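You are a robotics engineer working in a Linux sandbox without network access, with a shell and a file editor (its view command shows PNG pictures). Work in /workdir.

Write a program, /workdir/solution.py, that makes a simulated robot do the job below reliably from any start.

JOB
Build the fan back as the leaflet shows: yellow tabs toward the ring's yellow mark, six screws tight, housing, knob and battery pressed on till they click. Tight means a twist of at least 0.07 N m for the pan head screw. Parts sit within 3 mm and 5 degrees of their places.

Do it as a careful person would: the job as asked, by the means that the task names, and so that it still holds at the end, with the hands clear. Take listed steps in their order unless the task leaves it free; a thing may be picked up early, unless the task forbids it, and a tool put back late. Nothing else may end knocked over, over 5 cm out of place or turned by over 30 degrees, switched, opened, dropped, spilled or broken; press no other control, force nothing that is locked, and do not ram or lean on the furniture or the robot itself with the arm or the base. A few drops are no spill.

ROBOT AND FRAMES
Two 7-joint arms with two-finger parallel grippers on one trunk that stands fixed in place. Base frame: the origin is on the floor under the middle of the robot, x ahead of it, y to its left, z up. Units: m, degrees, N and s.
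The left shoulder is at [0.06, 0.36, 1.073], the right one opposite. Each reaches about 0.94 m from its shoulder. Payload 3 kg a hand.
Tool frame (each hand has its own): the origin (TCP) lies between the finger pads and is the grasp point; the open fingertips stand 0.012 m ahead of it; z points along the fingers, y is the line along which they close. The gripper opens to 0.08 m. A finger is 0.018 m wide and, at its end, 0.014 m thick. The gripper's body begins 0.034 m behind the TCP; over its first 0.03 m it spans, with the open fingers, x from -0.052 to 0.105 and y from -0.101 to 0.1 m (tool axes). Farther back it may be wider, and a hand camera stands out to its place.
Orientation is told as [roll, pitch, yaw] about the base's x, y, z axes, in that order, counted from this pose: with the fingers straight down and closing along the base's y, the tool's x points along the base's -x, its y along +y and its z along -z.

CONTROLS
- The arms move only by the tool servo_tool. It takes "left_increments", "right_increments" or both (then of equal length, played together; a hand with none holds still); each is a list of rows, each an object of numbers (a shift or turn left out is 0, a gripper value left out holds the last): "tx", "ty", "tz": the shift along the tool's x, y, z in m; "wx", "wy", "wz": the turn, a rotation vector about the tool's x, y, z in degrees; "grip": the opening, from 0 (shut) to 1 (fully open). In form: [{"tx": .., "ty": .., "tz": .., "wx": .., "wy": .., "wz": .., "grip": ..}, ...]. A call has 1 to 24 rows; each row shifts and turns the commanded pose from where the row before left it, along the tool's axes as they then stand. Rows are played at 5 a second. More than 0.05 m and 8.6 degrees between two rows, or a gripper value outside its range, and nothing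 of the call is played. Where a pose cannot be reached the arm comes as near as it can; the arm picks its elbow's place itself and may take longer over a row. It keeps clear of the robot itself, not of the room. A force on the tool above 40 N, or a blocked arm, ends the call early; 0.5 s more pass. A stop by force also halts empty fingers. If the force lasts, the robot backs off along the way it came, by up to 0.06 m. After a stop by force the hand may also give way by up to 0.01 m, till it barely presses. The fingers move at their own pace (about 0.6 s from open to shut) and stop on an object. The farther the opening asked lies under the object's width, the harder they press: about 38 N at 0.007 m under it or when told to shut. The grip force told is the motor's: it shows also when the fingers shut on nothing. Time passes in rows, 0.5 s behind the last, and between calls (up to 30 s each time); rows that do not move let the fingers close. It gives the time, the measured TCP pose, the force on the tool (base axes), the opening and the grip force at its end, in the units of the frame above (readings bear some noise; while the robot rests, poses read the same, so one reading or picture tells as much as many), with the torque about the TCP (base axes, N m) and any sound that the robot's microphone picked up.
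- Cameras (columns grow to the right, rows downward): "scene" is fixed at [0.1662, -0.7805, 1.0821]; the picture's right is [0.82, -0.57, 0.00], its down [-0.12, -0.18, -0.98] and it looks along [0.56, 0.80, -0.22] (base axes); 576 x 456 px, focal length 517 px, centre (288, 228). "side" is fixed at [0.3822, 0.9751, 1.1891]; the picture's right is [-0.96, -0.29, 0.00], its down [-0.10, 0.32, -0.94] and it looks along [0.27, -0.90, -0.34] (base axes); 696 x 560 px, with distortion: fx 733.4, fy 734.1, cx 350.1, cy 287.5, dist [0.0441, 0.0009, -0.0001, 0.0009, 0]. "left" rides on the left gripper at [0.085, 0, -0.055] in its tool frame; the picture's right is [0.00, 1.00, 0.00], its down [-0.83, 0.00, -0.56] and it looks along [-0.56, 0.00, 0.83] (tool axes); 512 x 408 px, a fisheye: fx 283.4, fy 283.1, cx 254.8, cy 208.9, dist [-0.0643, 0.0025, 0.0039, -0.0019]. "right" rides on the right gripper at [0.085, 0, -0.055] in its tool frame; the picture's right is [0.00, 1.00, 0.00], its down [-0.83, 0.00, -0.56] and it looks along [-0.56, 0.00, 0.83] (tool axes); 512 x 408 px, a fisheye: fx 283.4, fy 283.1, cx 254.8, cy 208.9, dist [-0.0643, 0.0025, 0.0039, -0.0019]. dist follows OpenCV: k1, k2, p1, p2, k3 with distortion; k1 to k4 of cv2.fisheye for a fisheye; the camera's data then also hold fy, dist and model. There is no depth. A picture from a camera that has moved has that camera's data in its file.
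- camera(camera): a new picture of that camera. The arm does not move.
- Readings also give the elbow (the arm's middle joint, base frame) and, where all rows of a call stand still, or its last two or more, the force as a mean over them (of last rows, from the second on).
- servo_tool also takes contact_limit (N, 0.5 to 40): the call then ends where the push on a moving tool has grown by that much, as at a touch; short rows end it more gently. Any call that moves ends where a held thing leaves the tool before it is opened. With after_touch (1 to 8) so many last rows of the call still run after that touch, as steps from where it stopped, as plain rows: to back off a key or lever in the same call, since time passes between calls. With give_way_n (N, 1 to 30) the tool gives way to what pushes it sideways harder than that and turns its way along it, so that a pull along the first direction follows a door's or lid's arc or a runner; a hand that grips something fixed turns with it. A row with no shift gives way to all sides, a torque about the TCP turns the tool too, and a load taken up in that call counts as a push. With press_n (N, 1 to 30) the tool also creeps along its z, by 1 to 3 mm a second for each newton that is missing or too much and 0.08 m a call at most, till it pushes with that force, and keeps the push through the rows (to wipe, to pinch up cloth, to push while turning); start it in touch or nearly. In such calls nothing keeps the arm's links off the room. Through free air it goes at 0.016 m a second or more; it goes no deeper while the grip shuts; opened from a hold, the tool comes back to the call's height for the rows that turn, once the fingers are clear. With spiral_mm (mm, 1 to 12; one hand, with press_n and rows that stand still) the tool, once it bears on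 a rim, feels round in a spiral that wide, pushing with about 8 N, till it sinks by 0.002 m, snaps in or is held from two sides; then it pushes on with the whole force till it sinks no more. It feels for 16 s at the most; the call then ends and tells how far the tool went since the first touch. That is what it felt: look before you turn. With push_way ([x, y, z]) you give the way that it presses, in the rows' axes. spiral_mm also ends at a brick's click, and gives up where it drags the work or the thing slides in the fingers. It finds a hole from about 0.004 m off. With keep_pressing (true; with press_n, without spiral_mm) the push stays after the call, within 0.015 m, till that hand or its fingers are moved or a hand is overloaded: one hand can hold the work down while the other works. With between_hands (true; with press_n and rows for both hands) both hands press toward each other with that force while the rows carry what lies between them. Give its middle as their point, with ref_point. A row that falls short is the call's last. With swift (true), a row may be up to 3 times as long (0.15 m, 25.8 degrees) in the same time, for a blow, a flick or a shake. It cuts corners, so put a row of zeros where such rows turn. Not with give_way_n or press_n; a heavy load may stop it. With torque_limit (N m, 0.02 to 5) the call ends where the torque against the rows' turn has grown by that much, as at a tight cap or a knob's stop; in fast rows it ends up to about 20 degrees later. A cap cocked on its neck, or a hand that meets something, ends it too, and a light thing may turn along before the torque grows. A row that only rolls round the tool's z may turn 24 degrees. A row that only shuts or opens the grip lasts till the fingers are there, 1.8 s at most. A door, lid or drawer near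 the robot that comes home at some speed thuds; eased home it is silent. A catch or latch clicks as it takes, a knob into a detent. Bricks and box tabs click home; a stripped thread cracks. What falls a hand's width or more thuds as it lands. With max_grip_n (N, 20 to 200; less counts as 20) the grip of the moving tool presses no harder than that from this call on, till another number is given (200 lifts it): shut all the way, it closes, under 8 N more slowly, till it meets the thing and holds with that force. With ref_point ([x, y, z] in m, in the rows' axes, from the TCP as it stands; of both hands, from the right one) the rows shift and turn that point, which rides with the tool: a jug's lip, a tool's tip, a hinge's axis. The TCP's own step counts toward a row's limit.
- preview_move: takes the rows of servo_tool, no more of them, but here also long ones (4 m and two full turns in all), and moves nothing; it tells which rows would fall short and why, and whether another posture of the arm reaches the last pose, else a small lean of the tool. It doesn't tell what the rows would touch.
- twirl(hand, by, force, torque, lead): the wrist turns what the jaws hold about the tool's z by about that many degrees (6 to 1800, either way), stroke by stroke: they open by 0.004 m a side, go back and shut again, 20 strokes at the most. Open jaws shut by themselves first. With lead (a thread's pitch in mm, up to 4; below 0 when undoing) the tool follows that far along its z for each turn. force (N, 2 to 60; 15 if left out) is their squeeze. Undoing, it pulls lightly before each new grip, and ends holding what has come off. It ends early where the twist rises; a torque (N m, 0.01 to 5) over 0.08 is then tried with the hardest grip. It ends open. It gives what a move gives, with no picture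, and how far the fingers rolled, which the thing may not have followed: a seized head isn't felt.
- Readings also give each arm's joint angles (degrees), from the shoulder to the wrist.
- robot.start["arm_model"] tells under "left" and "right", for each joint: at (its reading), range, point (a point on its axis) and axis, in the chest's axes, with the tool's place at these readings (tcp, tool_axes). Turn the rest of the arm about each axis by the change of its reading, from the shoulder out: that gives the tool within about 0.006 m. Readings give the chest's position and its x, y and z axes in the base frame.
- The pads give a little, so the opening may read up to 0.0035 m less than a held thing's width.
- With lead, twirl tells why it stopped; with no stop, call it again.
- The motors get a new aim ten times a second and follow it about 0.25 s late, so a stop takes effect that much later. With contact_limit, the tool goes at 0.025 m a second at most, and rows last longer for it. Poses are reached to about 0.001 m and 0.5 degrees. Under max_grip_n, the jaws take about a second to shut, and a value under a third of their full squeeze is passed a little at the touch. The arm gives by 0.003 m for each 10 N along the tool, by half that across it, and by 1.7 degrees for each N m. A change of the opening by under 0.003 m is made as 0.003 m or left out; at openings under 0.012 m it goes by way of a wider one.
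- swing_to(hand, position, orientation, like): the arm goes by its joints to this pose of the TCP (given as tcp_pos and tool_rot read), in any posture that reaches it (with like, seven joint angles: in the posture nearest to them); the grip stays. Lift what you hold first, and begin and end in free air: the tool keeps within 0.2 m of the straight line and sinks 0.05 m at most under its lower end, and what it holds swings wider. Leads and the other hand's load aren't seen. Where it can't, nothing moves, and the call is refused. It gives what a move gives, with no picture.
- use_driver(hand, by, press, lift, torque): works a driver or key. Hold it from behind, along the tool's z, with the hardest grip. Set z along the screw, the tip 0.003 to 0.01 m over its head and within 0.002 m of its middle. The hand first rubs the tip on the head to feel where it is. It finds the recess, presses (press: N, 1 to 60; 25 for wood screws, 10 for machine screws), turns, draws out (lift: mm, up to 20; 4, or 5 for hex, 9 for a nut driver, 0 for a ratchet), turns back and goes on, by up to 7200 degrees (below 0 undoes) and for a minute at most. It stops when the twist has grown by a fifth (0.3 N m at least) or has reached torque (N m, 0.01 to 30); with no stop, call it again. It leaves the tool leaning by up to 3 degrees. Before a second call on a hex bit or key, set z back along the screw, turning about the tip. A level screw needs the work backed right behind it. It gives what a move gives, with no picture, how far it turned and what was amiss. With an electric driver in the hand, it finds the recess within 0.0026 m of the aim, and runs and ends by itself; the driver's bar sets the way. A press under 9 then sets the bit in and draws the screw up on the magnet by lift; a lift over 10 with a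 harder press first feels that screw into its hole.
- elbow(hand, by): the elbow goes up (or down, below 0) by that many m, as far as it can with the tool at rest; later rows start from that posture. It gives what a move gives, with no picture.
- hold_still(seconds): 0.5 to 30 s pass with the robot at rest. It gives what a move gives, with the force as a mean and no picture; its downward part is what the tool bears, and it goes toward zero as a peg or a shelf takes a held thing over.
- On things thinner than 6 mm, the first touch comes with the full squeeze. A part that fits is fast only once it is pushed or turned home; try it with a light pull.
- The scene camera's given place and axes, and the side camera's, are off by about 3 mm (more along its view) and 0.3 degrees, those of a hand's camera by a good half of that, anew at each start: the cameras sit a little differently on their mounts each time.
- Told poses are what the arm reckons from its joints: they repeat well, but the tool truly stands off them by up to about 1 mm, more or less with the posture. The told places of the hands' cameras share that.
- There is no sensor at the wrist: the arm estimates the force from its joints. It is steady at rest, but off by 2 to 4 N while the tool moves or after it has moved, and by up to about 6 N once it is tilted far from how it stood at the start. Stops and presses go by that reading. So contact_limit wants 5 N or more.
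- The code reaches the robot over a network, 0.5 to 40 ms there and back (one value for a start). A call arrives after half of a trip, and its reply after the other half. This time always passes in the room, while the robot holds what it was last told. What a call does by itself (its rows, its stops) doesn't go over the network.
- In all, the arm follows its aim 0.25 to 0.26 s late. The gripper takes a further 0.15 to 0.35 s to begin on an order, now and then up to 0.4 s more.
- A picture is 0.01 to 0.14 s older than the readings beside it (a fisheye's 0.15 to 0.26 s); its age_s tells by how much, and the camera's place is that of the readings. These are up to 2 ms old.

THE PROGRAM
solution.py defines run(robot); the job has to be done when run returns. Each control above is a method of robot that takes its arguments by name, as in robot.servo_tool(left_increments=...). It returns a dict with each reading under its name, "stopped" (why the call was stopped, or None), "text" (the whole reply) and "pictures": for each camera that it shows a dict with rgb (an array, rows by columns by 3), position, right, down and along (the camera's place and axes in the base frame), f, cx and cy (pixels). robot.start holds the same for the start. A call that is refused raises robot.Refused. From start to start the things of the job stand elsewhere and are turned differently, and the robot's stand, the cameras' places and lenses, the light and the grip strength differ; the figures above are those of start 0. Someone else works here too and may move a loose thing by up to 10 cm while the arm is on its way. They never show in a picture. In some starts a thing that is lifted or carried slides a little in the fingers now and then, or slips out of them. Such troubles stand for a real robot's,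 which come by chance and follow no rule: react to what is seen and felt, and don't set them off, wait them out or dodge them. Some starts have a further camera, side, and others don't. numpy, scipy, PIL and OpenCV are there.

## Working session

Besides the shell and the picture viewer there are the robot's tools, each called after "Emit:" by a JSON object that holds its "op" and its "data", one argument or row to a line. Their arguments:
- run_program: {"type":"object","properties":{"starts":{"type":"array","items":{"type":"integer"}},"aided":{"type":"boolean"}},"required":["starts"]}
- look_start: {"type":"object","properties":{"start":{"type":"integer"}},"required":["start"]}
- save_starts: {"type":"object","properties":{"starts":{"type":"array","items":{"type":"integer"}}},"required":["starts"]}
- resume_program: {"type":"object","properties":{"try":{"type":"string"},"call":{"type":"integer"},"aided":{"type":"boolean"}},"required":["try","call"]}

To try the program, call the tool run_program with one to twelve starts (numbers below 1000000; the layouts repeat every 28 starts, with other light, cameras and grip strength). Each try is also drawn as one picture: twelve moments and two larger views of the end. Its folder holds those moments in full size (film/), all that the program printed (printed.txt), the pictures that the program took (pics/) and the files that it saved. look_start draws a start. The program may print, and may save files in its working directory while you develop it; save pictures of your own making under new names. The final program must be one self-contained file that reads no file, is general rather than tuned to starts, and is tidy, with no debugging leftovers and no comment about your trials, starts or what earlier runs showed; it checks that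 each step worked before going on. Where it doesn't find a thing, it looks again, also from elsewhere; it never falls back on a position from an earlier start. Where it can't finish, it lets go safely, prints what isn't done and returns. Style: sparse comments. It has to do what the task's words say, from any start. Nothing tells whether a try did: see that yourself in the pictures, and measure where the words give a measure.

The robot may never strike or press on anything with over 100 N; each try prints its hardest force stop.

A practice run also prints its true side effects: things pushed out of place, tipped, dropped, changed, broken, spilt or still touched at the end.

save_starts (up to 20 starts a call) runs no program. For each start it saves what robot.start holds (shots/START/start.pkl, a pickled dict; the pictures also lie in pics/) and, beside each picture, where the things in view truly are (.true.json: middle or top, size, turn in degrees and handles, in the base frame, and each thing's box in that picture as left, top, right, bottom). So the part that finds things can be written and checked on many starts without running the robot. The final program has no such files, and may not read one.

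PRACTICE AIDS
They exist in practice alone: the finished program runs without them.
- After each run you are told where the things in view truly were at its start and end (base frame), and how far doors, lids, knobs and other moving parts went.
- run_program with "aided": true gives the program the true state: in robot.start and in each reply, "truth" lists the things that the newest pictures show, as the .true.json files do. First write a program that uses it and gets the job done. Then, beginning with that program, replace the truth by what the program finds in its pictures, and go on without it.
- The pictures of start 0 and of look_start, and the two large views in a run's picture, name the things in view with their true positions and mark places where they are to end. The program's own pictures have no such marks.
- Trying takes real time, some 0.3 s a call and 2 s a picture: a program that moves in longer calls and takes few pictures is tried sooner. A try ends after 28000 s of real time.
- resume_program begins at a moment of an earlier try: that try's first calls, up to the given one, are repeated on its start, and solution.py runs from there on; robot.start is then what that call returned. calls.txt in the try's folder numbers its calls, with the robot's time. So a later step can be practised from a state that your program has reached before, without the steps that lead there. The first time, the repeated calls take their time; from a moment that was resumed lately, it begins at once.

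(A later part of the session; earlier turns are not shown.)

```bash
cd /workdir && cat prog/b_wsight.py
```

```text
def edge_points(view, ends, inside, spacing):
    """Points along edges, with their normals in the picture, which point towards `inside`."""
    span = np.cumsum(np.append(0, np.minimum(length(np.diff(view.pixel(ends), axis=1))[:, 0], 500) + 1e-9))
    at = np.arange(spacing / 2, span[-1], spacing)
    index = np.searchsorted(span, at) - 1
    along = ends[index, 1] - ends[index, 0]
    points = ends[index, 0] + along * ((at - span[index]) / np.diff(span)[index])[:, None]
    pixels = view.pixel(points)
    normals = (view.pixel(points + along * 0.01) - pixels)[:, ::-1] * (1, -1)
    inward = np.sum(normals * (view.pixel(points + (inside - points) * 0.01) - pixels), 1)
    return points, normals * (np.sign(inward) / length(normals))[:, None]


def visible_outline(view, solids, frame, others, spacing=3.0):
    """Points, normals and tones of the part of an outline that the view should show."""
    eye = apply(inverse(frame), view.eye)
    pieces = []
    for number, solid in enumerate(solids):
        if solid.tone is not None:
            points, normals = edge_points(view, apply(frame, solid.outline(eye)), apply(frame, solid.points.mean(0)), spacing)
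            pieces.append(np.hstack([points, normals, np.tile([*solid.tone, number], (len(points), 1))]))
    found = np.vstack(pieces)
    found = found[view.frames(view.pixel(found[:, :3]), 4)]
    column, row = view.pixel(found[:, :3]).astype(int).T
    found = found[view.open_pixels[row, column] > 0]
    for group, place in [(solids, frame)] + [(other.solids, other.pose) for other in others]:
        points, eye = apply(inverse(place), found[:, :3]), apply(inverse(place), view.eye)
        hidden = np.zeros(len(found), bool)
        for number, solid in enumerate(group):
            if solid.opaque:
                hidden |= solid.hides(points, eye, 0.0002) & (found[:, 8] != number) if place is frame \
                    else solid.hides(points, eye, -0.001)
        found = found[~hidden]
    return found[:, :3], found[:, 3:5], found[:, 5:8]


def edge_strength(view, points, normals, tones, reach, step):
    """From 0 to 1, how much of an edge there is at each step along each normal."""
    offsets = np.arange(-reach, reach + 1) * step
    line = view.pixel(points)[:, None] + normals[:, None] * offsets[:, None]
    colour = sum(cv2.remap(view.rgb, (line + side * normals[:, None, ::-1] * (1, -1)).astype(np.float32), None,
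                           cv2.INTER_LINEAR, borderMode=cv2.BORDER_REPLICATE) for side in (-1, 0, 1)) / 3
    level = ndimage.gaussian_filter1d(colour, 2.5 / step, 1) + 14
    rise = ndimage.gaussian_filter1d(colour, 0.7 / step, 1, order=1) / step / level
    grey = rise.mean(2)
    either = np.sqrt(grey ** 2 + 3 * np.sum((rise - grey[..., None]) ** 2, 2))
    signed = np.maximum(np.einsum('ijk,ik->ij', rise, tones), 0)
    strength = np.where(tones.any(1)[:, None], signed, either) * level.mean(2)
    return strength / (ndimage.maximum_filter1d(strength, int(5 / step) | 1, 1) + 0.04 * level.mean(2))


def align(outline, frame, views, motions, pivot=(0, 0, 0)):
    """Moves a frame by up to each of the motions (shift, turn) until its outline lies on edges."""
    motions = np.array(motions, float)
    count, rounds = {2: (25, 4), 3: (15, 4), 4: (9, 4), 6: (5, 7)}[len(motions)]
    trials = np.array(list(product(np.linspace(-1, 1, count), repeat=len(motions))), np.float32)
    trials = trials[length(trials) < 1.6]
    for _ in range(rounds):
        centre, score, total = apply(frame, pivot), np.zeros(len(trials)), 0
        for view in views:
            points, normals, tones = outline(view, frame)
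            if len(points) < 6:
                continue
            points, normals, tones = (a[::len(a) // 400 + 1] for a in (points, normals, tones))
            moves = motions[:, None, :3] + np.cross(np.radians(motions[:, None, 3:]), points - centre)
            rates = np.sum((view.pixel(points + moves * 0.01) - view.pixel(points)) * normals, 2) * 100
            widest = np.abs(rates).sum(0).max()
            step = np.clip(widest / 30, 0.12, 1.0)
            reach = int((widest + 6) / step)
            strength = edge_strength(view, points, normals, tones, reach, step)
            blur = np.median(length(rates.T)) / count / step
            strength = ndimage.gaussian_filter1d(strength, max(0.6 * blur, 0.01), 1)
            score += strength[np.arange(len(points)), np.rint(trials @ rates / step).astype(int) + reach].sum(1)
            total += len(points)
        if not total:
            return frame, 0.0
        move = trials[np.argmax(score / total - 0.002 * length(trials) ** 2)] @ motions
        frame = shifted(swivelled(frame, centre, move[3:]), move[:3])
        motions = motions / min(count / 3.3, 3.3)
    return frame, score.max() / total


def sliding(shift, yaw=0):
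    return [(shift, 0, 0, 0, 0, 0), (0, shift, 0, 0, 0, 0)] + [(0, 0, 0, 0, 0, yaw)] * bool(yaw)


def fit(solids, frame, views, motions, others=(), pivot=(0, 0, 0), radius=np.inf):
    """Aligns the part of a thing's outline that lies within the radius of its pivot."""
    def outline(view, trial):
        found = visible_outline(view, solids, trial, others, 3.0 if np.isinf(radius) else 1.0)
        return [column[length(found[0] - apply(trial, pivot)) < radius] for column in found]
    return align(outline, frame, views, motions, pivot)


PAD_EDGES = np.array([[(9.9, 40.5, 8.8), (9.9, 48.5, 8.8)], [(9.9, 49.2, 7.9), (9.9, 49.2, -5.1)],
                      [(9.9, 47.3, -6.9), (9.9, 40.0, -14.6)], [(9.9, 38.5, -15.3), (9.9, 33.5, -15.3)]]) / 1000


def lens_shift(view):
    """How far a camera sits from its told place, from where it shows the pads of the open fingers."""
    def pads(_, tool):
        found = [edge_points(view, apply(tool, PAD_EDGES * (1, side, 1)), apply(tool, (0.009, 0.041 * side, -0.003)), 1.5)
                 for side in (1, -1)]
        points, normals = map(np.vstack, zip(*found))
        return points, normals, np.tile(DARK, (len(points), 1))
    axes = view.tool[:3, :3]
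    motions = [(*axes @ shift, 0, 0, 0) for shift in [(0, .007, 0), (.004, 0, .0055), (-.008, 0, .006)]]
    return (view.tool - align(pads, view.tool, [view], motions)[0])[:3, 3] @ axes


def plane_points(centre, half, cell, height):
    x, y = (centre[i] + np.arange(-int(half[i] / cell), int(half[i] / cell) + 1) * cell for i in (0, 1))
    return np.stack(np.meshgrid(x, y, [height]), -1)[:, :, 0].astype(np.float32)


def shadow(view, corners, points):
    """The polygon that a solid covers in a horizontal grid, in sixteenths of a cell."""
    drop = np.maximum(view.eye[2] - corners[:, 2], 0.01)
    cast = view.eye + (corners - view.eye) * ((view.eye[2] - points[0, 0, 2]) / drop)[:, None]
    cell = points[0, 1, 0] - points[0, 0, 0]
    return cv2.convexHull(np.rint((cast - points[0, 0])[:, :2] / cell * 16).astype(np.int32))


def unhidden(view, points, others):
    """1 at the points of a horizontal grid that none of the others hides."""
    clear = np.ones(points.shape[:2], np.uint8)
    for thing in others:
        frame = thing.pose
        for solid in thing.solids:
            corners = apply(frame, solid.points)
            if corners[:, 2].max() > points[0, 0, 2] - 0.002:
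                corners[:, 2] = np.maximum(corners[:, 2], points[0, 0, 2] - 0.003)
                cv2.fillConvexPoly(clear, shadow(view, corners, points), 0, shift=4)
    return clear


def votes(views, points, colour, others):
    """For each point, how many views show that colour, the mat, and anything at all."""
    return sum(view.sample(np.dstack([view.colours[colour], view.colours['mat'], view.open_pixels]), points)
               * unhidden(view, points, others)[..., None] for view in views)


def off_mat(views, points, others):
    """Where the views show neither the mat nor one of the others, specks aside."""
    _, mat, seen = np.moveaxis(votes(views, points, 'mat', others), 2, 0)
    return ndimage.binary_opening(mat < 0.4 * seen, np.ones((5, 5)))


def backdrop(points, foreign, behind):
    """Wedges that cover what stands at the back of the mat, such as the leaflet."""
    wedges = []
    for line, taken in zip(points[::3], foreign[::3] & (points[::3, :, 0] > behind)):
        if taken.any():
            x, y, _ = line[taken.argmax()]
            wedges.append(Solid([(x + back, y + side, BENCH + up) for side in (-0.02, 0.02)
                                 for back, up in ((-0.005, 0), (0.17, 0.27), (0.2, 0.27), (0.2, 0))]))
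    return wedges


# The colours of each kind's cross-sections, by their height in mm.
CUES = {
    'block': [(12, 'blue')], 'full stand': [(62, 'wood'), (135, 'orange'), (160, 'yellow'), (212, 'orange')],
    'ring': [(20, 'grey'), (27.4, 'yellow')],
    'guard': [(66, 'yellow'), (66, 'grey')], 'housing': [(14, 'grey')], 'battery': [(16, 'grey'), (38, 'grey')],
    'handle': [(1.5, 'grey'), (39, 'grey')], 'knob': [(10, 'orange')],
}


def likely_poses(kind, views, centre, half, floor, others, count=4):
    """The best matches of a kind's cross-sections with the colours seen."""
    cell, yaws = 0.003, np.arange(0, 360, 10 if kind != 'knob' else 360)
    radius = radius_of(SHAPES[kind]) + 0.012
    scores = 0
    for height, colour in CUES[kind]:
        points = plane_points(centre, half, cell, floor + height / 1000)
        seen = votes(views, points, colour, others)
        seen = seen[..., 0] / (seen @ np.float32([0.7, 1.7, 0.3]) + 0.1)
        patch = plane_points((0, 0), (radius, radius), cell, height / 1000)
        inside = np.any([solid.distance(patch) < 0 for solid in SHAPES[kind]
                         if solid.tone and (solid.tone == YELLOW) == (colour == 'yellow')], 0)
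        border = ndimage.binary_dilation(inside, iterations=3) & ~inside
        pattern = (inside / inside.sum() - border / border.sum()).astype(np.float32)
        middle = (len(pattern) // 2,) * 2
        scores += np.array([cv2.filter2D(seen, -1, cv2.warpAffine(
            pattern, cv2.getRotationMatrix2D(middle, -float(yaw), 1), pattern.shape)) for yaw in yaws])
    scores /= len(CUES[kind])
    for _ in range(count):
        k, row, column = np.unravel_index(scores.argmax(), scores.shape)
        yield flat([*points[row, column, :2], floor], yaws[k]), scores[k, row, column]
        scores[np.abs(wrap(yaws - yaws[k])) < 45, max(row - 6, 0):row + 7, max(column - 6, 0):column + 7] = -1


def best_views(views, point, count=4):
    seeing = [view for view in views if view.sample(view.open_pixels, point[None, None])[0, 0] > 0.5]
    return sorted(seeing, key=lambda view: length(view.eye - point))[:count]


def find(kind, views, centre, half, floor, others):
    """The pose of a thing of that kind in the region."""
    solids, results = SHAPES[kind], []
    for frame, match in likely_poses(kind, views, centre, half, floor, others):
        if match > (0.3 if kind in PARTS else 0.2):
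            for shift in (max(0.01, radius_of(solids) / 10), 0.006):
                frame, score = fit(solids, frame, best_views(views, frame[:3, 3]), sliding(shift, 7), others)
            results.append((score + 0.3 * match, score, match, frame))
    if results:
        _, score, match, frame = max(results, key=lambda result: result[0])
        note('find', kind, [np.round(r[1:3], 2).tolist() for r in results])
        if score > (0.45 if kind in ('guard', 'ring') else 0.53):
            return frame
    return NOWHERE


def unexplained(kind, views, centre, half, cell, others):
    """A grid in space, how surely something of the kind's colour is at each point, and its height over the others."""
    grid = np.array([plane_points(centre, half, cell, height) for height in np.arange(BENCH, BENCH + 0.17, cell)])
    colour = CUES[kind][0][1]
    alike = [thing for thing in others if colour == 'grey' or thing.kind in ('driver', 'stand', 'backdrop')]
    total = 0
    for view in views:
        free, colours = view.open_pixels.copy(), view.colours
        for thing in alike:
            for solid in thing.solids[thing.kind in ('jig', 'guard'):]:
                cv2.fillConvexPoly(free, cv2.convexHull(view.pixel(apply(thing.pose, solid.points)).astype(np.int32)), 0)
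        free = cv2.erode(free, np.ones((5, 5)))
        like = ndimage.grey_opening(colours[colour], 4)
        unlike = colours['mat'] + colours['wood'] if colour == 'grey' else 1 - like
        total += view.sample(np.dstack([like * free, unlike * free]), grid.reshape(-1, *grid.shape[2:]))
    relief = Relief(others)
    heights = grid[..., 2] - relief.layers[1][tuple(np.moveaxis(relief.cells(grid[0]), -1, 0))]
    return grid, (total[..., 0] / (total @ (1, 4) + 1)).reshape(heights.shape) * (heights >= 0), heights


def stray_spots(kind, views, centre, half, others):
    """Up to three places where something of the kind's colour lies that is none of the others."""
    grid, filled, heights = unexplained(kind, views, centre, half, 0.005, others)
    amount = ndimage.grey_opening((filled * (heights < (0.1 if kind == 'guard' else 0.02))).max(0), 2) ** 3
    for _ in range(3):
        smooth = ndimage.gaussian_filter(amount, 1 if kind == 'knob' else 3)
        if smooth.max() > 0.08:
            near = amount * (length(grid[0] - grid[0].reshape(-1, 3)[smooth.argmax()]) < min(1.8 * radius_of(SHAPES[kind]), 0.13))
            yield np.average(grid.reshape(-1, 3), 0, (near * filled ** 3).ravel())
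            amount -= near


def fill_poses(kind, grid, filled, random):
    """For each attitude, the poses in which the kind best fills what is filled in the grid."""
    solids = [solid for solid in SHAPES[kind] if kind != 'guard' or solid.tone == YELLOW]
    middle, cell = middle_of(kind) if kind != 'guard' else np.array((-0.08, 0, 0.065)), grid[1, 0, 0, 2] - grid[0, 0, 0, 2]
    probes = random.uniform(-1, 1, (40000, 3)) * min(radius_of(solids) + 0.012, 0.07)
    depth = np.min([solid.distance(probes + middle) for solid in solids], 0)
    probes = np.vstack([probes[(-0.006 < depth) & (depth < 0)][:150], probes[(0.002 < depth) & (depth < 0.009)][:150]])
    weights = np.append(np.ones(len(probes) - 150), np.full(150, -0.4))
    for axes in (RESTS[name][:3, :3] for name in attitudes(kind)):
        yaws = random.uniform(0, 360, (3000, 1))
        offsets = random.choice(probes[:-150], (3000, 1)) @ axes.T @ turn(-yaws * UP)
        trials = np.hstack([random.choice(grid[filled > 0.7 * filled.max()], 3000) - offsets[:, 0], yaws])
        for spread in 0.75 ** np.arange(10):
            trials = random.normal(trials, spread * np.array((0.008, 0.008, 0.008, 10)))
            points = probes @ axes.T @ turn(-trials[:, 3:] * UP) + trials[:, None, :3]
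            order = np.argsort(weights @ -ndimage.map_coordinates(filled, ((points - grid[0, 0, 0]) / cell).T[::-1], order=1))
            trials = np.tile(trials[order[:25]], (20, 1))
        leans = (0, -11, 11) if kind == 'guard' else (0,)
        for yaw, *lean in product(range(0, 360, 90 if kind == 'knob' else 180), leans, leans, [0]):
            yield flat(trials[0, :3], trials[0, 3] + yaw) @ pose(axes=turn(lean) @ axes) @ pose(-middle)


def find_stray(kind, views, close_ups, spot, others, random):
    """The pose of a part that lies near the spot in any attitude."""
    solids, relief, results = SHAPES[kind], Relief(others), [(0, NOWHERE)]
    motions = np.diag((0.006, 0.006, 0.006, 10, 10, 10))
    grid, filled, _ = unexplained(kind, views + close_ups * 2, spot, (radius_of(solids) + 0.03,) * 2, 0.002, others)
    for frame in fill_poses(kind, grid, filled, random) if filled.any() else ():
        for allowed, doubt in ((motions[[0, 1, 2, 5]], 0.45), (motions, 0.49)):
            frame = fit(solids, frame, close_ups, allowed, others, middle_of(kind))[0]
            score = np.mean([fit(solids, frame, [view], sliding(0.002), others)[1] for view in close_ups])
            count = sum(len(visible_outline(view, solids, frame, others)[0]) for view in close_ups)
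            points = apply(frame, shape_points(kind))
            if score > doubt + 0.03 and relief.gaps(points)[3] < 0.008 and points[:, 2].min() > BENCH - 0.005:
                results.append(((score - doubt) * count ** (1 if kind == 'knob' else 0.3), settled(kind, frame)))
                note('fallen', kind, frame, score, count, results[-1][0])
    return max(results, key=lambda result: result[0])[1]


def label_is_reversed(view, battery):
    """The battery's large lettering belongs on its +y half."""
    top = view.sample(view.log.mean(2), apply(battery, plane_points((0, 0), (0.021, 0.015), 0.0003, 0.044)))
    ink = np.abs(top - np.median(top, 0)).mean(1)
    return ink[len(ink) // 2:].sum() < ink[:len(ink) // 2].sum()


def rose_with_bit(before, after):
    """Whether what lies on both sides of the driver's tip has moved with the hand between two views."""
    def texture(view, tool):
        light = view.sample(view.log.mean(2), apply(pose(tool[:3, 3], turn(UP * tool_angles(tool)[2])), points))
        return (light - cv2.GaussianBlur(light, (0, 0), 4)).ravel()
    points = np.vstack([plane_points((0.008, side), (0.016, 0.012), 0.001, -0.196) for side in (-0.02, 0.02)])
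    _, moved, stayed = np.corrcoef([texture(before, before.tool), texture(after, after.tool), texture(after, before.tool)])[0]
    note('likeness', moved.round(2), stayed.round(2))
    return moved > stayed + 0.25


def metal_map(view, points, support, others):
    """How grey each point looks against what it lies on (the mat if support is None), and where that shows."""
    cell = points[0, 1, 0] - points[0, 0, 0]
    clear = unhidden(view, points, others)
    if support is not None:
        clear &= unhidden(view, points, [Thing(support.kind, support.pose, [s for s in support.solids[1:] if s.tone != DARK])])
        corners = apply(support.pose, shape_points('ring') if support.kind == 'ring' else support.solids[0].points)
        top = shadow(view, corners[corners[:, 2] > top_of(support) - 0.005], points)
        clear &= cv2.fillConvexPoly(np.zeros_like(clear), top, 1, shift=4)
    clear = cv2.erode(clear, np.ones((int(0.0024 / cell) + 2 | 1,) * 2, np.uint8)) > 0
    clear &= view.sample(view.open_pixels, points) > 0.99
    rgb = view.sample(view.rgb, points) + 3
    if support is not None and support.kind in ('guard', 'ring') and clear.any():
        pale = ndimage.grey_opening(rgb.min(2) - np.ptp(rgb, axis=2), int(0.0012 / cell) | 1)
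        usual = max(np.percentile(pale[clear], 75), 0.12 * np.exp(view.daylight))
        return np.clip(pale / usual - 1, 0, 0.85) * clear, clear
    colour = 'mat' if support is None else 'blue' if support.kind == 'block' else 'wood'
    ground = clear & (view.sample(view.colours[colour], points) > 0.9)
    if ground.sum() < 50:
        return np.zeros(clear.shape, np.float32), ground
    tint = rgb / rgb.sum(2, keepdims=True)
    usual = np.median(tint[ground], 0)
    return np.clip((tint - usual) @ (1 / 3 - usual) / np.sum((1 / 3 - usual) ** 2), 0, 0.85) * clear, clear


def top_of(support):
    return BENCH if support is None else support.place[2] + support.solids[0].points[:, 2].max()


def screw_spots(views, centre, half, support, others):
    """Places where the views show a speck of metal, the clearest first."""
    points = plane_points(centre, half, 0.001, top_of(support) + 0.003)
    metal, weight = 0, 1e-6
    for view in views:
        grey, clear = metal_map(view, points, support, others)
        worth = clear * (view.eye[2] - BENCH) ** 2 / length(points - view.eye) ** 5 / 20
        metal, weight = metal + cv2.GaussianBlur(grey, (0, 0), 1.5) * worth, weight + worth
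    metal = metal / (weight + 0.05)
    labels, _ = ndimage.label(metal > 0.33)
    spots = []
    for number, area in enumerate(ndimage.find_objects(labels), 1):
        amount = metal[area] * (labels[area] == number)
        if amount.sum() > 12 and max(amount.shape) < 42:
            spots.append((amount.sum(), np.tensordot(amount, points[area], 2) / amount.sum()))
    note('spots', [int(s[0]) for s in spots])
    return [spot for _, spot in sorted(spots, key=lambda item: -item[0])]


def fit_screw(view, spot, support, others, likely='lying screw'):
    """The pose of a screw near the spot, and how well it matches."""
    floor = top_of(support)
    points = plane_points(spot, (0.03, 0.03), 0.0003, floor + 0.003)
    metal, clear = metal_map(view, points, support, others)
    clear &= ~ndimage.maximum_filter(ndimage.minimum_filter(metal > 0.35, 40), 70)
    nearby = cv2.GaussianBlur(metal * clear, (0, 0), 9) * np.exp(-(length(points - spot) / 0.025) ** 2)
    if nearby.max() < 0.12:
        return None, 0.0
    middle = np.append(points.reshape(-1, 3)[nearby.argmax(), :2], floor)
    clear &= length(points - middle) < 0.018

    def placed(x, build):
        return build(middle + (x[0] / 1000, x[1] / 1000, 0), *np.multiply(x[2:], 10))

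    def mismatch(x, build=lying_screw):
        drawn = np.zeros(metal.shape, np.uint8)
        for solid in SHAPES['screw']:
            corners = np.maximum(apply(placed(x, build), solid.points), (-np.inf, -np.inf, floor))
            cv2.fillConvexPoly(drawn, shadow(view, corners, points), 255, cv2.LINE_AA, 4)
        drawn = cv2.GaussianBlur(drawn.astype(np.float32), (0, 0), 1.5)
        if not drawn[clear].any():
            return 0.0
        return -np.corrcoef(drawn[clear], metal[clear])[0, 1] * (drawn[clear].sum() / drawn.sum()) ** 0.3

    x, y, heading = min(([np.cos(h * np.pi / 18), np.sin(h * np.pi / 18), h] for h in np.arange(0, 36, 1.5)), key=mismatch)
    starts = [([x, y, heading], lying_screw, 0), ([x * 4, y * 4, heading + 18], lying_screw, 0), ([0, 0], inverted_screw, 0)]
    if support is not None and support.kind == 'block':
        offsets = (apply(support.pose, np.array(BLOCK_HOLES) / 1000) - middle)[:, :2] * 1000
        starts += [(offset, standing_screw, 0.04) for offset in offsets if length(offset) < 14]
    results = []
    for start, build, bonus in starts:
        result = minimize(mismatch, start, (build,), 'Nelder-Mead', options={
            'initial_simplex': np.vstack([start, start + np.eye(len(start))]), 'xatol': 0.03, 'fatol': 1e-3})
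        if build is not standing_screw or length(result.x - start) < 6:
            results.append((placed(start if build is standing_screw else result.x, build), bonus - result.fun))
    note('screw fit', [round(r[1], 2) for r in results])
    return max(results, key=lambda result: result[1] + 0.03 * (attitude('screw', result[0]) == likely))
```

```bash
cd /workdir && cat prog/c_arm.py prog/d_plan.py
```

```text
class Chain:
    """The kinematics of one arm, for many poses at once."""

    def __init__(self, model, chest):
        self.at, self.limits = np.array(model['at']), np.array(model['range']) + (1.0, -1.0)
        self.limits[3, 0] = 34
        self.axes = np.array(model['axis']) @ chest[:3, :3].T
        self.axes /= length(self.axes)[:, None]
        self.points = apply(chest, model['point'])
        self.tool = chest @ pose(model['tcp'], Rotation.from_matrix(np.array(model['tool_axes']).T).as_matrix())
        self.shoulder = self.points[1]
        self.base_sense, self.roll_sense = np.sign(self.axes[0, 2]), -np.sign(self.axes[6] @ self.tool[:3, 2])

    def bearing(self, tools):
        offset = tools[..., :3, 3] - self.shoulder
        return np.degrees(np.arctan2(offset[..., 1], offset[..., 0]))

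    def forward(self, joints):
        frame = np.tile(np.eye(4), (len(joints), 1, 1))
        axes, points = [], []
        for axis, point, angle in zip(self.axes, self.points, (joints - self.at).T):
            axes.append(frame[:, :3, :3] @ axis)
            points.append(apply(frame, point))
            step = np.tile(np.eye(4), (len(joints), 1, 1))
            step[:, :3, :3] = turn(np.outer(angle, axis))
            step[:, :3, 3] = point - step[:, :3, :3] @ point
            frame = frame @ step
        return frame @ self.tool, np.stack(axes, 1), np.stack(points, 1)

    def solve(self, tools, spare=3, near=None):
        """Joint angles, near the given ones or else with the elbow on top, and whether they reach the poses."""
        low, high = self.limits[:, 0] + spare, self.limits[:, 1] - spare
        bearing, middle = self.bearing(tools), self.limits[6].mean()
        joints = np.tile([0.0, 20.0, 0.0, 100.0, 0.0, 60.0, 0.0], (len(tools), 1))
        joints[:, 0] = bearing * self.base_sense
        joints[:, 6] = middle + wrap((tool_angles(tools)[:, 2] - bearing) * self.roll_sense - middle)
        if near is not None:
            joints[:] = near
        free = np.tile([1.0, 1, near is not None, 1, 1, 1, 1], (len(tools), 1))
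        for count in range(28):
            reached, axes, points = self.forward(joints)
            twist = Rotation.from_matrix(tools[:, :3, :3] @ np.swapaxes(reached[:, :3, :3], 1, 2)).as_rotvec()
            error = np.hstack([tools[:, :3, 3] - reached[:, :3, 3], twist * 0.3])
            if length(error).max() < 1e-4:
                break
            rates = np.concatenate([np.cross(axes, reached[:, None, :3, 3] - points), axes * 0.3], 2) * free[..., None]
            gram = np.swapaxes(rates, 1, 2) @ rates + np.eye(6) * (2e-5 + 0.05 * length(error) ** 2)[:, None, None]
            step = np.degrees((rates @ np.linalg.solve(gram, error[..., None]))[..., 0])
            wanted = joints + step / np.maximum(1, np.abs(step).max(1) / 25)[:, None]
            joints = np.clip(wanted, low, high)
            if count >= 10:
                free = ((joints > low) & (joints < high)).astype(float)
        return joints, (length(error) < 5e-4) & (np.abs(joints[:, 2]) < 40)

    def strain(self, joints):
        room = np.minimum(joints - self.limits[:, 0], self.limits[:, 1] - joints)
        return np.sum(np.maximum(1 - room / (16, 16, 16, 26, 16, 16, 16), 0) ** 2, 1) * 2.5 + (joints[:, 2] / 30) ** 2

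    def underside(self, joints):
        """Points under the wrist and the forearm."""
        _, axes, points = self.forward(joints)
        wrist, elbow, across = points[:, 5], points[:, 3], axes[:, 5]
        centres = np.stack([wrist + (elbow - wrist) * along + across * side
                            for along in (0, .15, .3, .5, .7) for side in (-.075, 0, .075)], 1)
        ball = np.array([v / length(v) for v in np.array(list(product((-1, 0, 1), (-1, 0, 1), (-1, 0)))) if v.any()])
        return (centres[:, :, None] + ball * 0.056).reshape(len(joints), -1, 3)


class Hand:
    """One arm with its gripper. `aim` is the pose that it was last told to take."""

    def __init__(self, link, side):
        self.link, self.side = link, side
        start = link.reply
        self.chain = Chain(start['arm_model'][side], pose(start['chest position'], np.array(start['chest axes']).T))
        self.aim = self.pose
        self.lens_shift, self.grasp, self.misses = np.zeros(3), None, []

    def reading(self, name):
        return np.array(self.link.reply[f'{self.side}_{name}'], float)

    @property
    def pose(self):
        roll, pitch, yaw = self.reading('tool_rot')
        return pose(self.reading('tcp_pos'), tool_axes(yaw, pitch, roll))

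    @property
    def width(self):
        return float(self.reading('width'))

    @staticmethod
    def rows(start, end, pace=0.045):
        spin = Rotation.from_matrix(start[:3, :3].T @ end[:3, :3]).as_rotvec(degrees=True)
        count = int(max(1, np.ceil(apart(start, end) / pace), np.ceil(length(spin) / 8.4)))
        shifts = [(end - start)[:3, 3] / count @ start[:3, :3] @ turn(spin * i / count) for i in range(count)]
        return [dict(zip(('tx', 'ty', 'tz', 'wx', 'wy', 'wz'), map(float, [*shift, *spin / count]))) for shift in shifts]

    def play(self, rows, **options):
        for first in range(0, len(rows), 24):
            reply = self.link.call('servo_tool', **{f'{self.side}_increments': rows[first:first + 24]}, **options)
            why = reply['stopped'] or ''
            if 'out of reach' in reply['text']:
                self.aim = self.pose
                raise Setback(f'the {self.side} arm fell short')
            if 'left the tool' in why or 'blocked' in why or why and not options:
                self.aim = self.pose
                raise Setback(why)
            if why:
                break
        return reply

    def follow(self, *poses, pace=0.03):
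        rows = [row for start, end in pairwise((self.aim, *poses)) if not np.allclose(start, end)
                for row in self.rows(start, end, pace)]
        self.aim = poses[-1]
        if rows:
            self.play(rows)

    def swing(self, tool, joints):
        """Goes by short strides, since the robot may choose a way of its own for a long one."""
        start = self.reading('joint angles')
        postures = np.linspace(start, joints, int(np.abs(joints - start).max() / 35) + 2)[1:]
        for aim, posture in zip([*self.chain.forward(postures)[0][:-1], tool], postures):
            note('swinging', posture)
            try:
                reply = self.link.call('swing_to', hand=self.side, position=aim[:3, 3].tolist(),
                                       orientation=tool_angles(aim).tolist(), like=posture.tolist())
            except Refusal:
                note('refused', sys.exc_info()[1], self.reading('joint angles').round(), posture.round(), joints.round())
                self.follow(aim)
                continue
            note('swung', aim, posture)
            self.aim = aim
            if reply['stopped'] or apart(self.pose, aim) > 0.01:
                self.aim = self.pose
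                raise Setback(reply['stopped'] or f'the {self.side} arm fell short')

    def lift(self, by, pace=0.015):
        self.follow(shifted(self.aim, UP * by), pace=pace)

    def settle(self, points):
        """Corrects the hand until those points of the tool stand where they were told to."""
        for _ in range(3):
            if length(apply(self.aim, points) - apply(self.pose, points)).max() < 0.0007:
                break
            self.play([{key: 0.8 * value for key, value in row.items()} for row in self.rows(self.pose, self.aim)])

    def catch_up(self):
        self.aim = at_height(self.aim, self.pose[2, 3])

    def slide(self, end, pace, force):
        """Goes gently to the pose; tells whether something stopped the hand first."""
        rows, self.aim = self.rows(self.aim, end, pace), end
        return self.play(rows, contact_limit=force)['stopped'] is not None

    def probe(self, height, pace=0.003, force=6):
        """Goes down or up until the TCP is at that height; tells whether something stopped it first."""
        touched = self.slide(at_height(self.aim, height), pace, force)
        if touched:
            self.catch_up()
        return touched

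    def press(self, force, rows=5, **options):
        reply = self.play([{'tz': 0.0}] * rows, press_n=force, push_way=(-self.aim[2, :3]).tolist(), **options)
        if reply['stopped']:
            self.aim = self.pose
        self.catch_up()
        return reply

    def grip(self, opening):
        self.play([{'grip': float(np.clip(opening / 0.08, 0, 1))}])

    def open_wide(self):
        if self.width < 0.078:
            self.grip(0.08)

    def picture(self):
        self.play([{'tz': 0.0}])
        picture = self.link.call('camera', camera=self.side)['pictures'][self.side]
        return View(picture, self.width, self.lens_shift)


class Link:
    """The robot, its newest readings, and what it has heard."""

    def __init__(self, robot):
        self.robot, self.reply, self.sounds = robot, dict(robot.start), ''

    def call(self, name, **arguments):
        try:
            reply = getattr(self.robot, name)(**arguments)
        except self.robot.Refused as refusal:
            raise Refusal(f'{name} was refused: {refusal}') from refusal
        self.reply.update(reply)
        self.sounds += ' '.join(line for line in reply['text'].splitlines() if 'heard' in line)
        return reply


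# `before` and `after` are the tool's pose in the thing's frame before and after the fingers shut.
Grasp = namedtuple('Grasp', 'before after widths opening cost')
Plan = namedtuple('Plan', 'cost hand grasp goal')
NO_PLAN = Plan(np.inf, None, None, None)


def pinch(point, yaw, pitch):
    """The tool's pose over the point, which is in mm, with the lowest edge of the fingers at its height."""
    lean = np.radians(abs(pitch))
    return pose((point + UP * (12.5 * np.cos(lean) + 9 * np.sin(lean))) / 1000, tool_axes(yaw, pitch))


def grasps(point, yaws, pitches, width, opening, cost=0.0, lean=25):
    widths = width / 1000 - 0.0035, width / 1000 + 0.002
    return [Grasp(tool, tool, widths, opening / 1000, cost + (pitch / lean) ** 2)
            for yaw, pitch in product(yaws, pitches) for tool in [pinch(point, yaw, pitch)]]


def head_grasps():
    """Grasps on a standing screw, as deep as the rim of its hole allows."""
    for aside, pitch in product((-4.5, 0, 4.5), (-30, -22, -15, -9, 0, 9, 15, 22, 30)):
        sine = np.sin(np.radians(pitch))
        height = max(11, 9.9 + 9 * abs(sine) + aside * sine)
        tool = pose(UP * height / 1000, tool_axes(0, pitch)) @ pose((-aside / 1000, 0, -0.0125))
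        for yaw in range(0, 360, 15) if height < 13.5 else ():
            yield Grasp(flat((0, 0, 0), yaw) @ tool, tool, (0.005, 0.01), 0.02,
                        abs(aside) / 20 + (pitch / 24) ** 2 + (height - 11) / 8)


GRASPS = {
    'guard': grasps((0, 0, 60), (0, 180), (-20, -10, 0, 10, 20), 36, 60, lean=15)
    + grasps((0, 0, 60), (90, 270), (-20, -10, 0, 10, 20), 44, 66, lean=15),
    'handle': [grasp for y in (0, -20, 20) for grasp in grasps(
        (-11, y, 27), (90, 270), (-32, -22, -12, 0, 12, 22, 32, 42), 12, 32, abs(y) / 20)],
    'housing': grasps((-8, 0, 7), (0, 180), (-30, -20, -10, 0, 10, 20, 30), 55, 74, lean=12)
    + grasps((21, 0, 25), (90, 270), (-24, -12, 0, 12, 24), 64.3, 72, 0.8, 12),
    'knob': [grasp._replace(before=flat((0, 0, 0), yaw) @ grasp.before) for yaw in range(0, 360, 15)
             for grasp in grasps((0, 0, 3), (0,), (-30, -20, -10, 0, 10, 20, 30, 40), 23, 40, lean=12)],
    'battery': grasps((0, 0, 20), (0, 180), (-30, -20, -10, 0, 10, 20, 30, 40), 50.5, 70, lean=12)
    + grasps((0, 0, 20), (90, 270), (-30, -20, -10, 0, 10, 20, 30, 40), 64.5, 80, 0.5, 12),
    'driver': grasps((0, 0, 181), (0, 180), (-30,), 42, 76, -1.4),
    'standing screw': list(head_grasps()),
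    'lying screw': [Grasp(*[inverse(lying_screw(0)) @ pinch((-5.7, 0, 0), 180, 45)] * 2, (0.0065, 0.0095), 0.02, 0)],
}

# Where a thing at rest may be held to shift it: between two points (mm), with the hand's yaw, by how much
# the hand may be askew and rolled, and the width between the pads.
HOLDS = {
    'guard': [((0, 0, 66), (0, 0, 70), 0, 8, 0, 36), ((0, 0, 66), (0, 0, 70), 90, 8, 0, 44)],
    'handle': [((-11, -35, 39), (-11, 35, 39), 90, 28, 28, 12)],
    'housing': [((-30, 0, 17), (30, 0, 17), 0, 10, 8, 55), ((21, -15, 30), (21, 15, 30), 90, 0, 0, 64)],
    'knob': [((0, 0, 9), (0, 0, 14), 0, 90, 12, 23)],
    'battery': [((-20, 0, 36), (20, 0, 36), 0, 14, 10, 51), ((0, -14, 36), (0, 14, 36), 90, 8, 8, 65)],
    'lying screw': [((-2.5, 0, 4.4), (-2.5, 0, 4.4), 0, 90, 7, 7)],
    'inverted screw': [((0, 0, 4), (0, 0, 4), 0, 90, 7, 7)],
}
# Where a fallen part may be held: between two corners (mm), the axis along which the pads close, and the width.
FALLEN_HOLDS = {
    'handle': [((-11, y, 20), (-11, y, 22), 1, 12.4) for y in (-45, 45)],
    'housing': [((-46, 0, 5), (46, 0, 20), 1, 55), ((0, -22, 16.5), (42, 22, 16.5), 2, 33)],
    'knob': [((0, 0, 6), (0, 0, 12), axis, 23) for axis in (0, 1)],
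    'battery': [((0, -17, 13), (0, 17, 32), 0, 64), ((-24, 0, 13), (24, 0, 32), 1, 50), ((-22, -15, 22), (22, 15, 22), 2, 44)],
}
HOLDS.update({
    name: [(*apply(RESTS[name], np.divide(corners, 1000)) * 1000, yaw_of(RESTS[name][:, axis:]) - 90, 4, 3, width)
           for *corners, axis, width in holds if abs(RESTS[name][2, axis]) < 0.5]
    for kind, holds in FALLEN_HOLDS.items() for name in attitudes(kind)[1:]})


@lru_cache
def passed_points(kind):
    """The points of a resting thing that the fingers have to pass on their way down."""
    solids = SHAPES['guard'][2:3] if kind == 'guard' else SHAPES[kind.split()[-1]]
    points = apply(RESTS[kind], surface_points(solids, radius_of(solids) / 8 + 0.001))
    return np.vstack([points - UP * drop for drop in (0, 0.005, 0.01)])


def rough_grasp(kind, dice):
    """A grasp that only serves to lay a thing down elsewhere, drawn with twelve dice (-1 to 1); None if it would not hold."""
    first, last, yaw, askew, roll, width = HOLDS[kind][-int(dice[0] > 0)]
    point = (np.add(first, last) + np.subtract(last, first) * dice[9:]) / 2000
    yaw, askew, roll, pitch = yaw + 180 * (dice[1] > 0), askew * dice[2], roll * dice[3], 46 * dice[4]
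    tool = pose(point, turn(UP * (yaw + askew)) @ turn((roll, 0, 0)) @ tool_axes(0, pitch))
    tool = tool @ pose((0.008 * dice[5], 0, -0.0075 + 0.003 * dice[6]))
    x, y, z = apply(inverse(tool), passed_points(kind)).T
    across, meets_palm = y[(np.abs(x) < 0.014) & (np.abs(y) < 0.065) & (z < 0.014)], z[x > -0.056].min() < -0.031
    opening = min(np.ptp(across) + 0.013 * 2.6 ** dice[7], 0.08)
    play = (opening - np.ptp(across)) / 2 - 0.0016
    tool = tool @ pose((0, (across.min() + across.max()) / 2 + play * dice[8], 0))
    lowest = apply(tool, finger_points(opening))[:, 2].min() - 0.0005
    tool = shifted(tool, -UP * (lowest if 'screw' in kind else min(lowest - 0.002, 0)))
    x, y, z = apply(inverse(tool), point)
    margins = np.array([0.008 - abs(x), 0.011 - z, play * (1 - abs(dice[8]))])
    if margins.min() < 0 or meets_palm:
        return None
    cost = (2 * np.exp(-1000 * margins).sum() + (roll / 20) ** 2 + (y / (0.002 if 'handle' in kind else 0.01)) ** 2
            + (askew / 90) ** 2 * {'knob': 0, 'inverted screw': 0, 'lying screw': 2.5}.get(kind, 10))
    if kind == 'lying screw':
        after = inverse(lying_screw(0)) @ pinch((-2, 0, 0), yaw, pitch)
    elif kind == 'inverted screw':
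        after = inverse(lying_screw(0)) @ pinch((-4, 0, 0), *((0, 45) if pitch < 10 else (180, -24)))
    else:
        after = pose(point, turn(UP * yaw) @ turn((roll * (kind == 'handle'), 0, 0)) @ tool_axes(0, pitch))
        after = inverse(RESTS[kind]) @ after @ pose((-x, 0, -z))
    cost += (pitch / 50) ** 2 + (length(point[:2]) / 0.035) ** 2 if kind in PARTS or 'screw' in kind else tipping(kind, after)[0]
    return Grasp(inverse(RESTS[kind]) @ tool, after, (width / 1000 - 0.004, width / 1000 + 0.012), opening, cost)


def tipping(fallen, tool):
    """The cost of letting a fallen part go, held by the tool, so that it settles on a better side, and its pose for that."""
    kind = fallen.split()[-1]
    frames = grounded(kind, PITCHED_TOOLS @ inverse(tool))
    ups = np.array([RESTS[name][2, :3] for name in attitudes(kind) if name != fallen])
    costs = (np.arccos(np.clip(frames[:, 2, :3] @ ups.T, -1, 1)) / 0.3) ** 2 + 5 * np.maximum(RESTS[fallen][2, 2] + 1 - ups[:, 2], 0)
    costs = costs.min(1) + 99 * (apply(frames @ tool, HAND_PROFILE)[..., 2].min(1) < 0)
    return costs.min(), frames[costs.argmin()]


def any_yaw(frame, step=15):
    return np.array([swivelled(frame, frame[:3, 3], UP * yaw) for yaw in range(0, 360, step)])


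def finger_points(openings):
    return FINGER_POINTS + np.multiply.outer(openings / 2 - 0.01, np.sign(FINGER_POINTS) * (0, 1, 0))


FINGER_POINTS = surface_points(finger_solids(0.02), 0.006)
HAND_POINTS = np.vstack([surface_points(HAND_SOLIDS[:4], 0.012), surface_points(HAND_SOLIDS[4:], 0.024)])
HAND_PROFILE = np.array([(-57, 0, -37), (-9.5, 0, 13), (9.5, 0, 13), (117, 0, -42)]) / 1000
PITCHED_TOOLS = np.array([pose(axes=tool_axes(0, pitch)) for pitch in range(-46, 47, 2)])


class Relief:
    """How high the things on the bench stand, each widened by several margins."""
    CELL, CORNER, SIZE = 0.0015, np.array([0.0, -0.85]), np.array([900, 1150])
    MARGINS = (0.0015, 0.0045, 0.009, 0.018)

    def __init__(self, things, floor=BENCH):
        heights = np.full(self.SIZE, floor, np.float32)
        for thing in things:
            frame = thing.pose
            for solid in thing.solids:
                corners = apply(frame, solid.points)
                cells = self.cells(corners)
                low, high = cells.min(0), cells.max(0) + 1
                x, y = (self.CORNER[i] + np.arange(low[i], high[i]) * self.CELL for i in (0, 1))
                top = np.full(high - low, corners[:, 2].max())
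                for a, b, c, d in solid.planes @ inverse(frame):
                    if c > 0.1:
                        top = np.minimum(top, -(a * x[:, None] + b * y + d) / c)
                inside = cv2.fillConvexPoly(np.zeros(top.shape, np.uint8), cv2.convexHull((cells - low)[:, ::-1]), 1)
                patch = heights[low[0]:high[0], low[1]:high[1]]
                patch[:] = np.maximum(patch, top * inside)
        self.layers = [cv2.dilate(heights, cv2.getStructuringElement(
            cv2.MORPH_ELLIPSE, (2 * round(margin / self.CELL) + 1,) * 2)) for margin in self.MARGINS]

    def cells(self, points):
        return np.clip((points[..., :2] - self.CORNER) / self.CELL + 0.5, 0, self.SIZE - 1).astype(np.int32)

    def gaps(self, points):
        """For each margin and each set of points, how high the set stays above everything."""
        x, y = np.moveaxis(self.cells(points), -1, 0)
        return np.array([(points[..., 2] - layer[x, y]).min(-1) for layer in self.layers])

    def rate(self, hand, tools, openings):
        """What it costs to bring the hand down to each of the poses; infinite where it can't be done."""
        chain, costs = hand.chain, np.full(len(tools), np.inf)
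        live = np.flatnonzero((length(tools[:, :2, 3] - chain.shoulder[:2]) < 0.94) & (tools[:, 2, 2] < -0.68))
        live = live[self.gaps(apply(tools[live], HAND_POINTS[::11]))[0] > 0.002]
        fingers = self.gaps(apply(tools[live], finger_points(np.resize(openings, len(tools))[live]))) < -0.0005
        costs[live], live = (0, 1.0, 0.4, 0.1) @ fingers + np.where(fingers[0], np.inf, 0), live[~fingers[0]]
        body = self.gaps(apply(tools[live], HAND_POINTS)) < np.array([[0.002], [0.003], [0.0045], [0.006]])
        costs[live] += (0, 1.5, 0.6, 0.25) @ body + np.where(body[0], np.inf, 0)
        live = live[~body[0]]
        if len(live):
            (joints, reached), (raised, leaves) = (chain.solve(shifted(tools[live], UP * lift)) for lift in (0, 0.06))
            reached &= leaves & (self.gaps(chain.underside(joints))[3] > 0.01)
            costs[live] += np.where(reached, (chain.strain(joints) + chain.strain(raised)) / 2, np.inf)
        for miss in hand.misses:
            costs += 2 * ((length((tools - miss)[:, :2, 3]) < 0.015) & (angle_between(tools, miss) < 20))
        wrists = apply(tools, (0, 0, -0.25))[:, :2]
        room = np.minimum(wrists[:, 0] - 0.1, length(wrists - chain.shoulder[:2] * (1, -1)) - 0.22)
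        costs += np.where(room > 0, 30 * np.maximum(0.09 - room, 0), np.inf)
        return costs + 12 * np.maximum(np.abs(tools[:, 1, 3] - chain.shoulder[1]) - 0.6, 0)

    def rate_grasps(self, hand, frames, choices, placing=False):
        """Costs of taking a thing from each frame (rows), or of leaving it there, by each grasp (columns)."""
        keys = [(*grasp.after.flat, release_of(grasp)) if placing else (*grasp.before.flat, grasp.opening) for grasp in choices]
        keys, columns = np.unique(keys, axis=0, return_inverse=True)
        tools = frames[:, None] @ keys[:, :16].reshape(-1, 4, 4)
        return self.rate(hand, tools.reshape(-1, 4, 4), keys[:, 16]).reshape(len(frames), -1)[:, columns.ravel()]

    def misfit(self, hand, tools, openings):
        """How badly the hand would run into things in each of the poses; infinite where they are out of reach."""
        points = np.concatenate([apply(tools, finger_points(openings))[:, ::2], apply(tools, HAND_POINTS[::2])], 1)
        x, y = np.moveaxis(self.cells(points), -1, 0)
        depths = np.clip(self.layers[0][x, y] - points[..., 2], 0, 0.01)
        return np.where(hand.chain.solve(tools)[1], depths.sum(1) * 100, np.inf)

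    def passable(self, chain, first, last, points, margin):
        """Whether the arm, with those points of the tool, can swing from one posture to the other."""
        joints = np.linspace(first, last, int(np.abs(last - first).max() / 3) + 3)
        tools = chain.forward(joints)[0]
        places = tools[:, :3, 3]
        return (length(places - np.linspace(places[0], places[-1], len(places))).max() < 0.17
                and places[:, 2].min() > places[[0, -1], 2].min() - 0.04
                and self.gaps(apply(tools, points))[margin].min() > 0.012
                and self.gaps(chain.underside(joints))[3].min() > 0.01)

    def route(self, hand, goal, points):
        """Poses, each with its posture, that lead from above where the hand is to above the goal."""
        chain, ends = hand.chain, []
        postures = hand.reading('joint angles'), chain.solve(goal[None])[0][0]
        for tool, near in zip((hand.aim, goal), postures):
            tools = np.array([shifted(tool, UP * lift) for lift in (0, 0.015, 0.032, 0.055, 0.085, 0.12, 0.17, 0.23, 0.3)])
            joints, reached = chain.solve(tools, 0, near)
            ends.append(list(zip(tools, joints))[:1 + np.argmin([*reached[1:], False])])
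        raised = np.array([(q[0], 0, 0, 100, 0, 80, q[6]) for q in (postures[0], np.mean(postures, 0), postures[1])])
        raised = list(zip(chain.forward(raised)[0], raised))
        pairs = sorted(product(*ends), key=lambda pair: pair[0][0][2, 3] + pair[1][0][2, 3])
        routes = [[first, *via, last] for via in ([], raised[1:2], raised) for first, last in pairs]
        aside = np.random.default_rng(0).normal(np.mean(postures, 0), 14, (400, 7)).clip(*chain.limits.T)
        routes += [[ends[0][-1], via, ends[1][-1]] for via in zip(chain.forward(aside)[0], aside)]
        for margin, route in product((3, 1), routes) if self.gaps(apply(goal, points))[0] > -0.003 else ():
            if all(self.passable(chain, a, b, points, margin) for (_, a), (_, b) in pairwise(route)):
                return route
        raise NoRoom(f'there is no way for the {hand.side} arm')


def release_of(grasp):
    return min(grasp.opening, grasp.widths[1] + 0.009)
```

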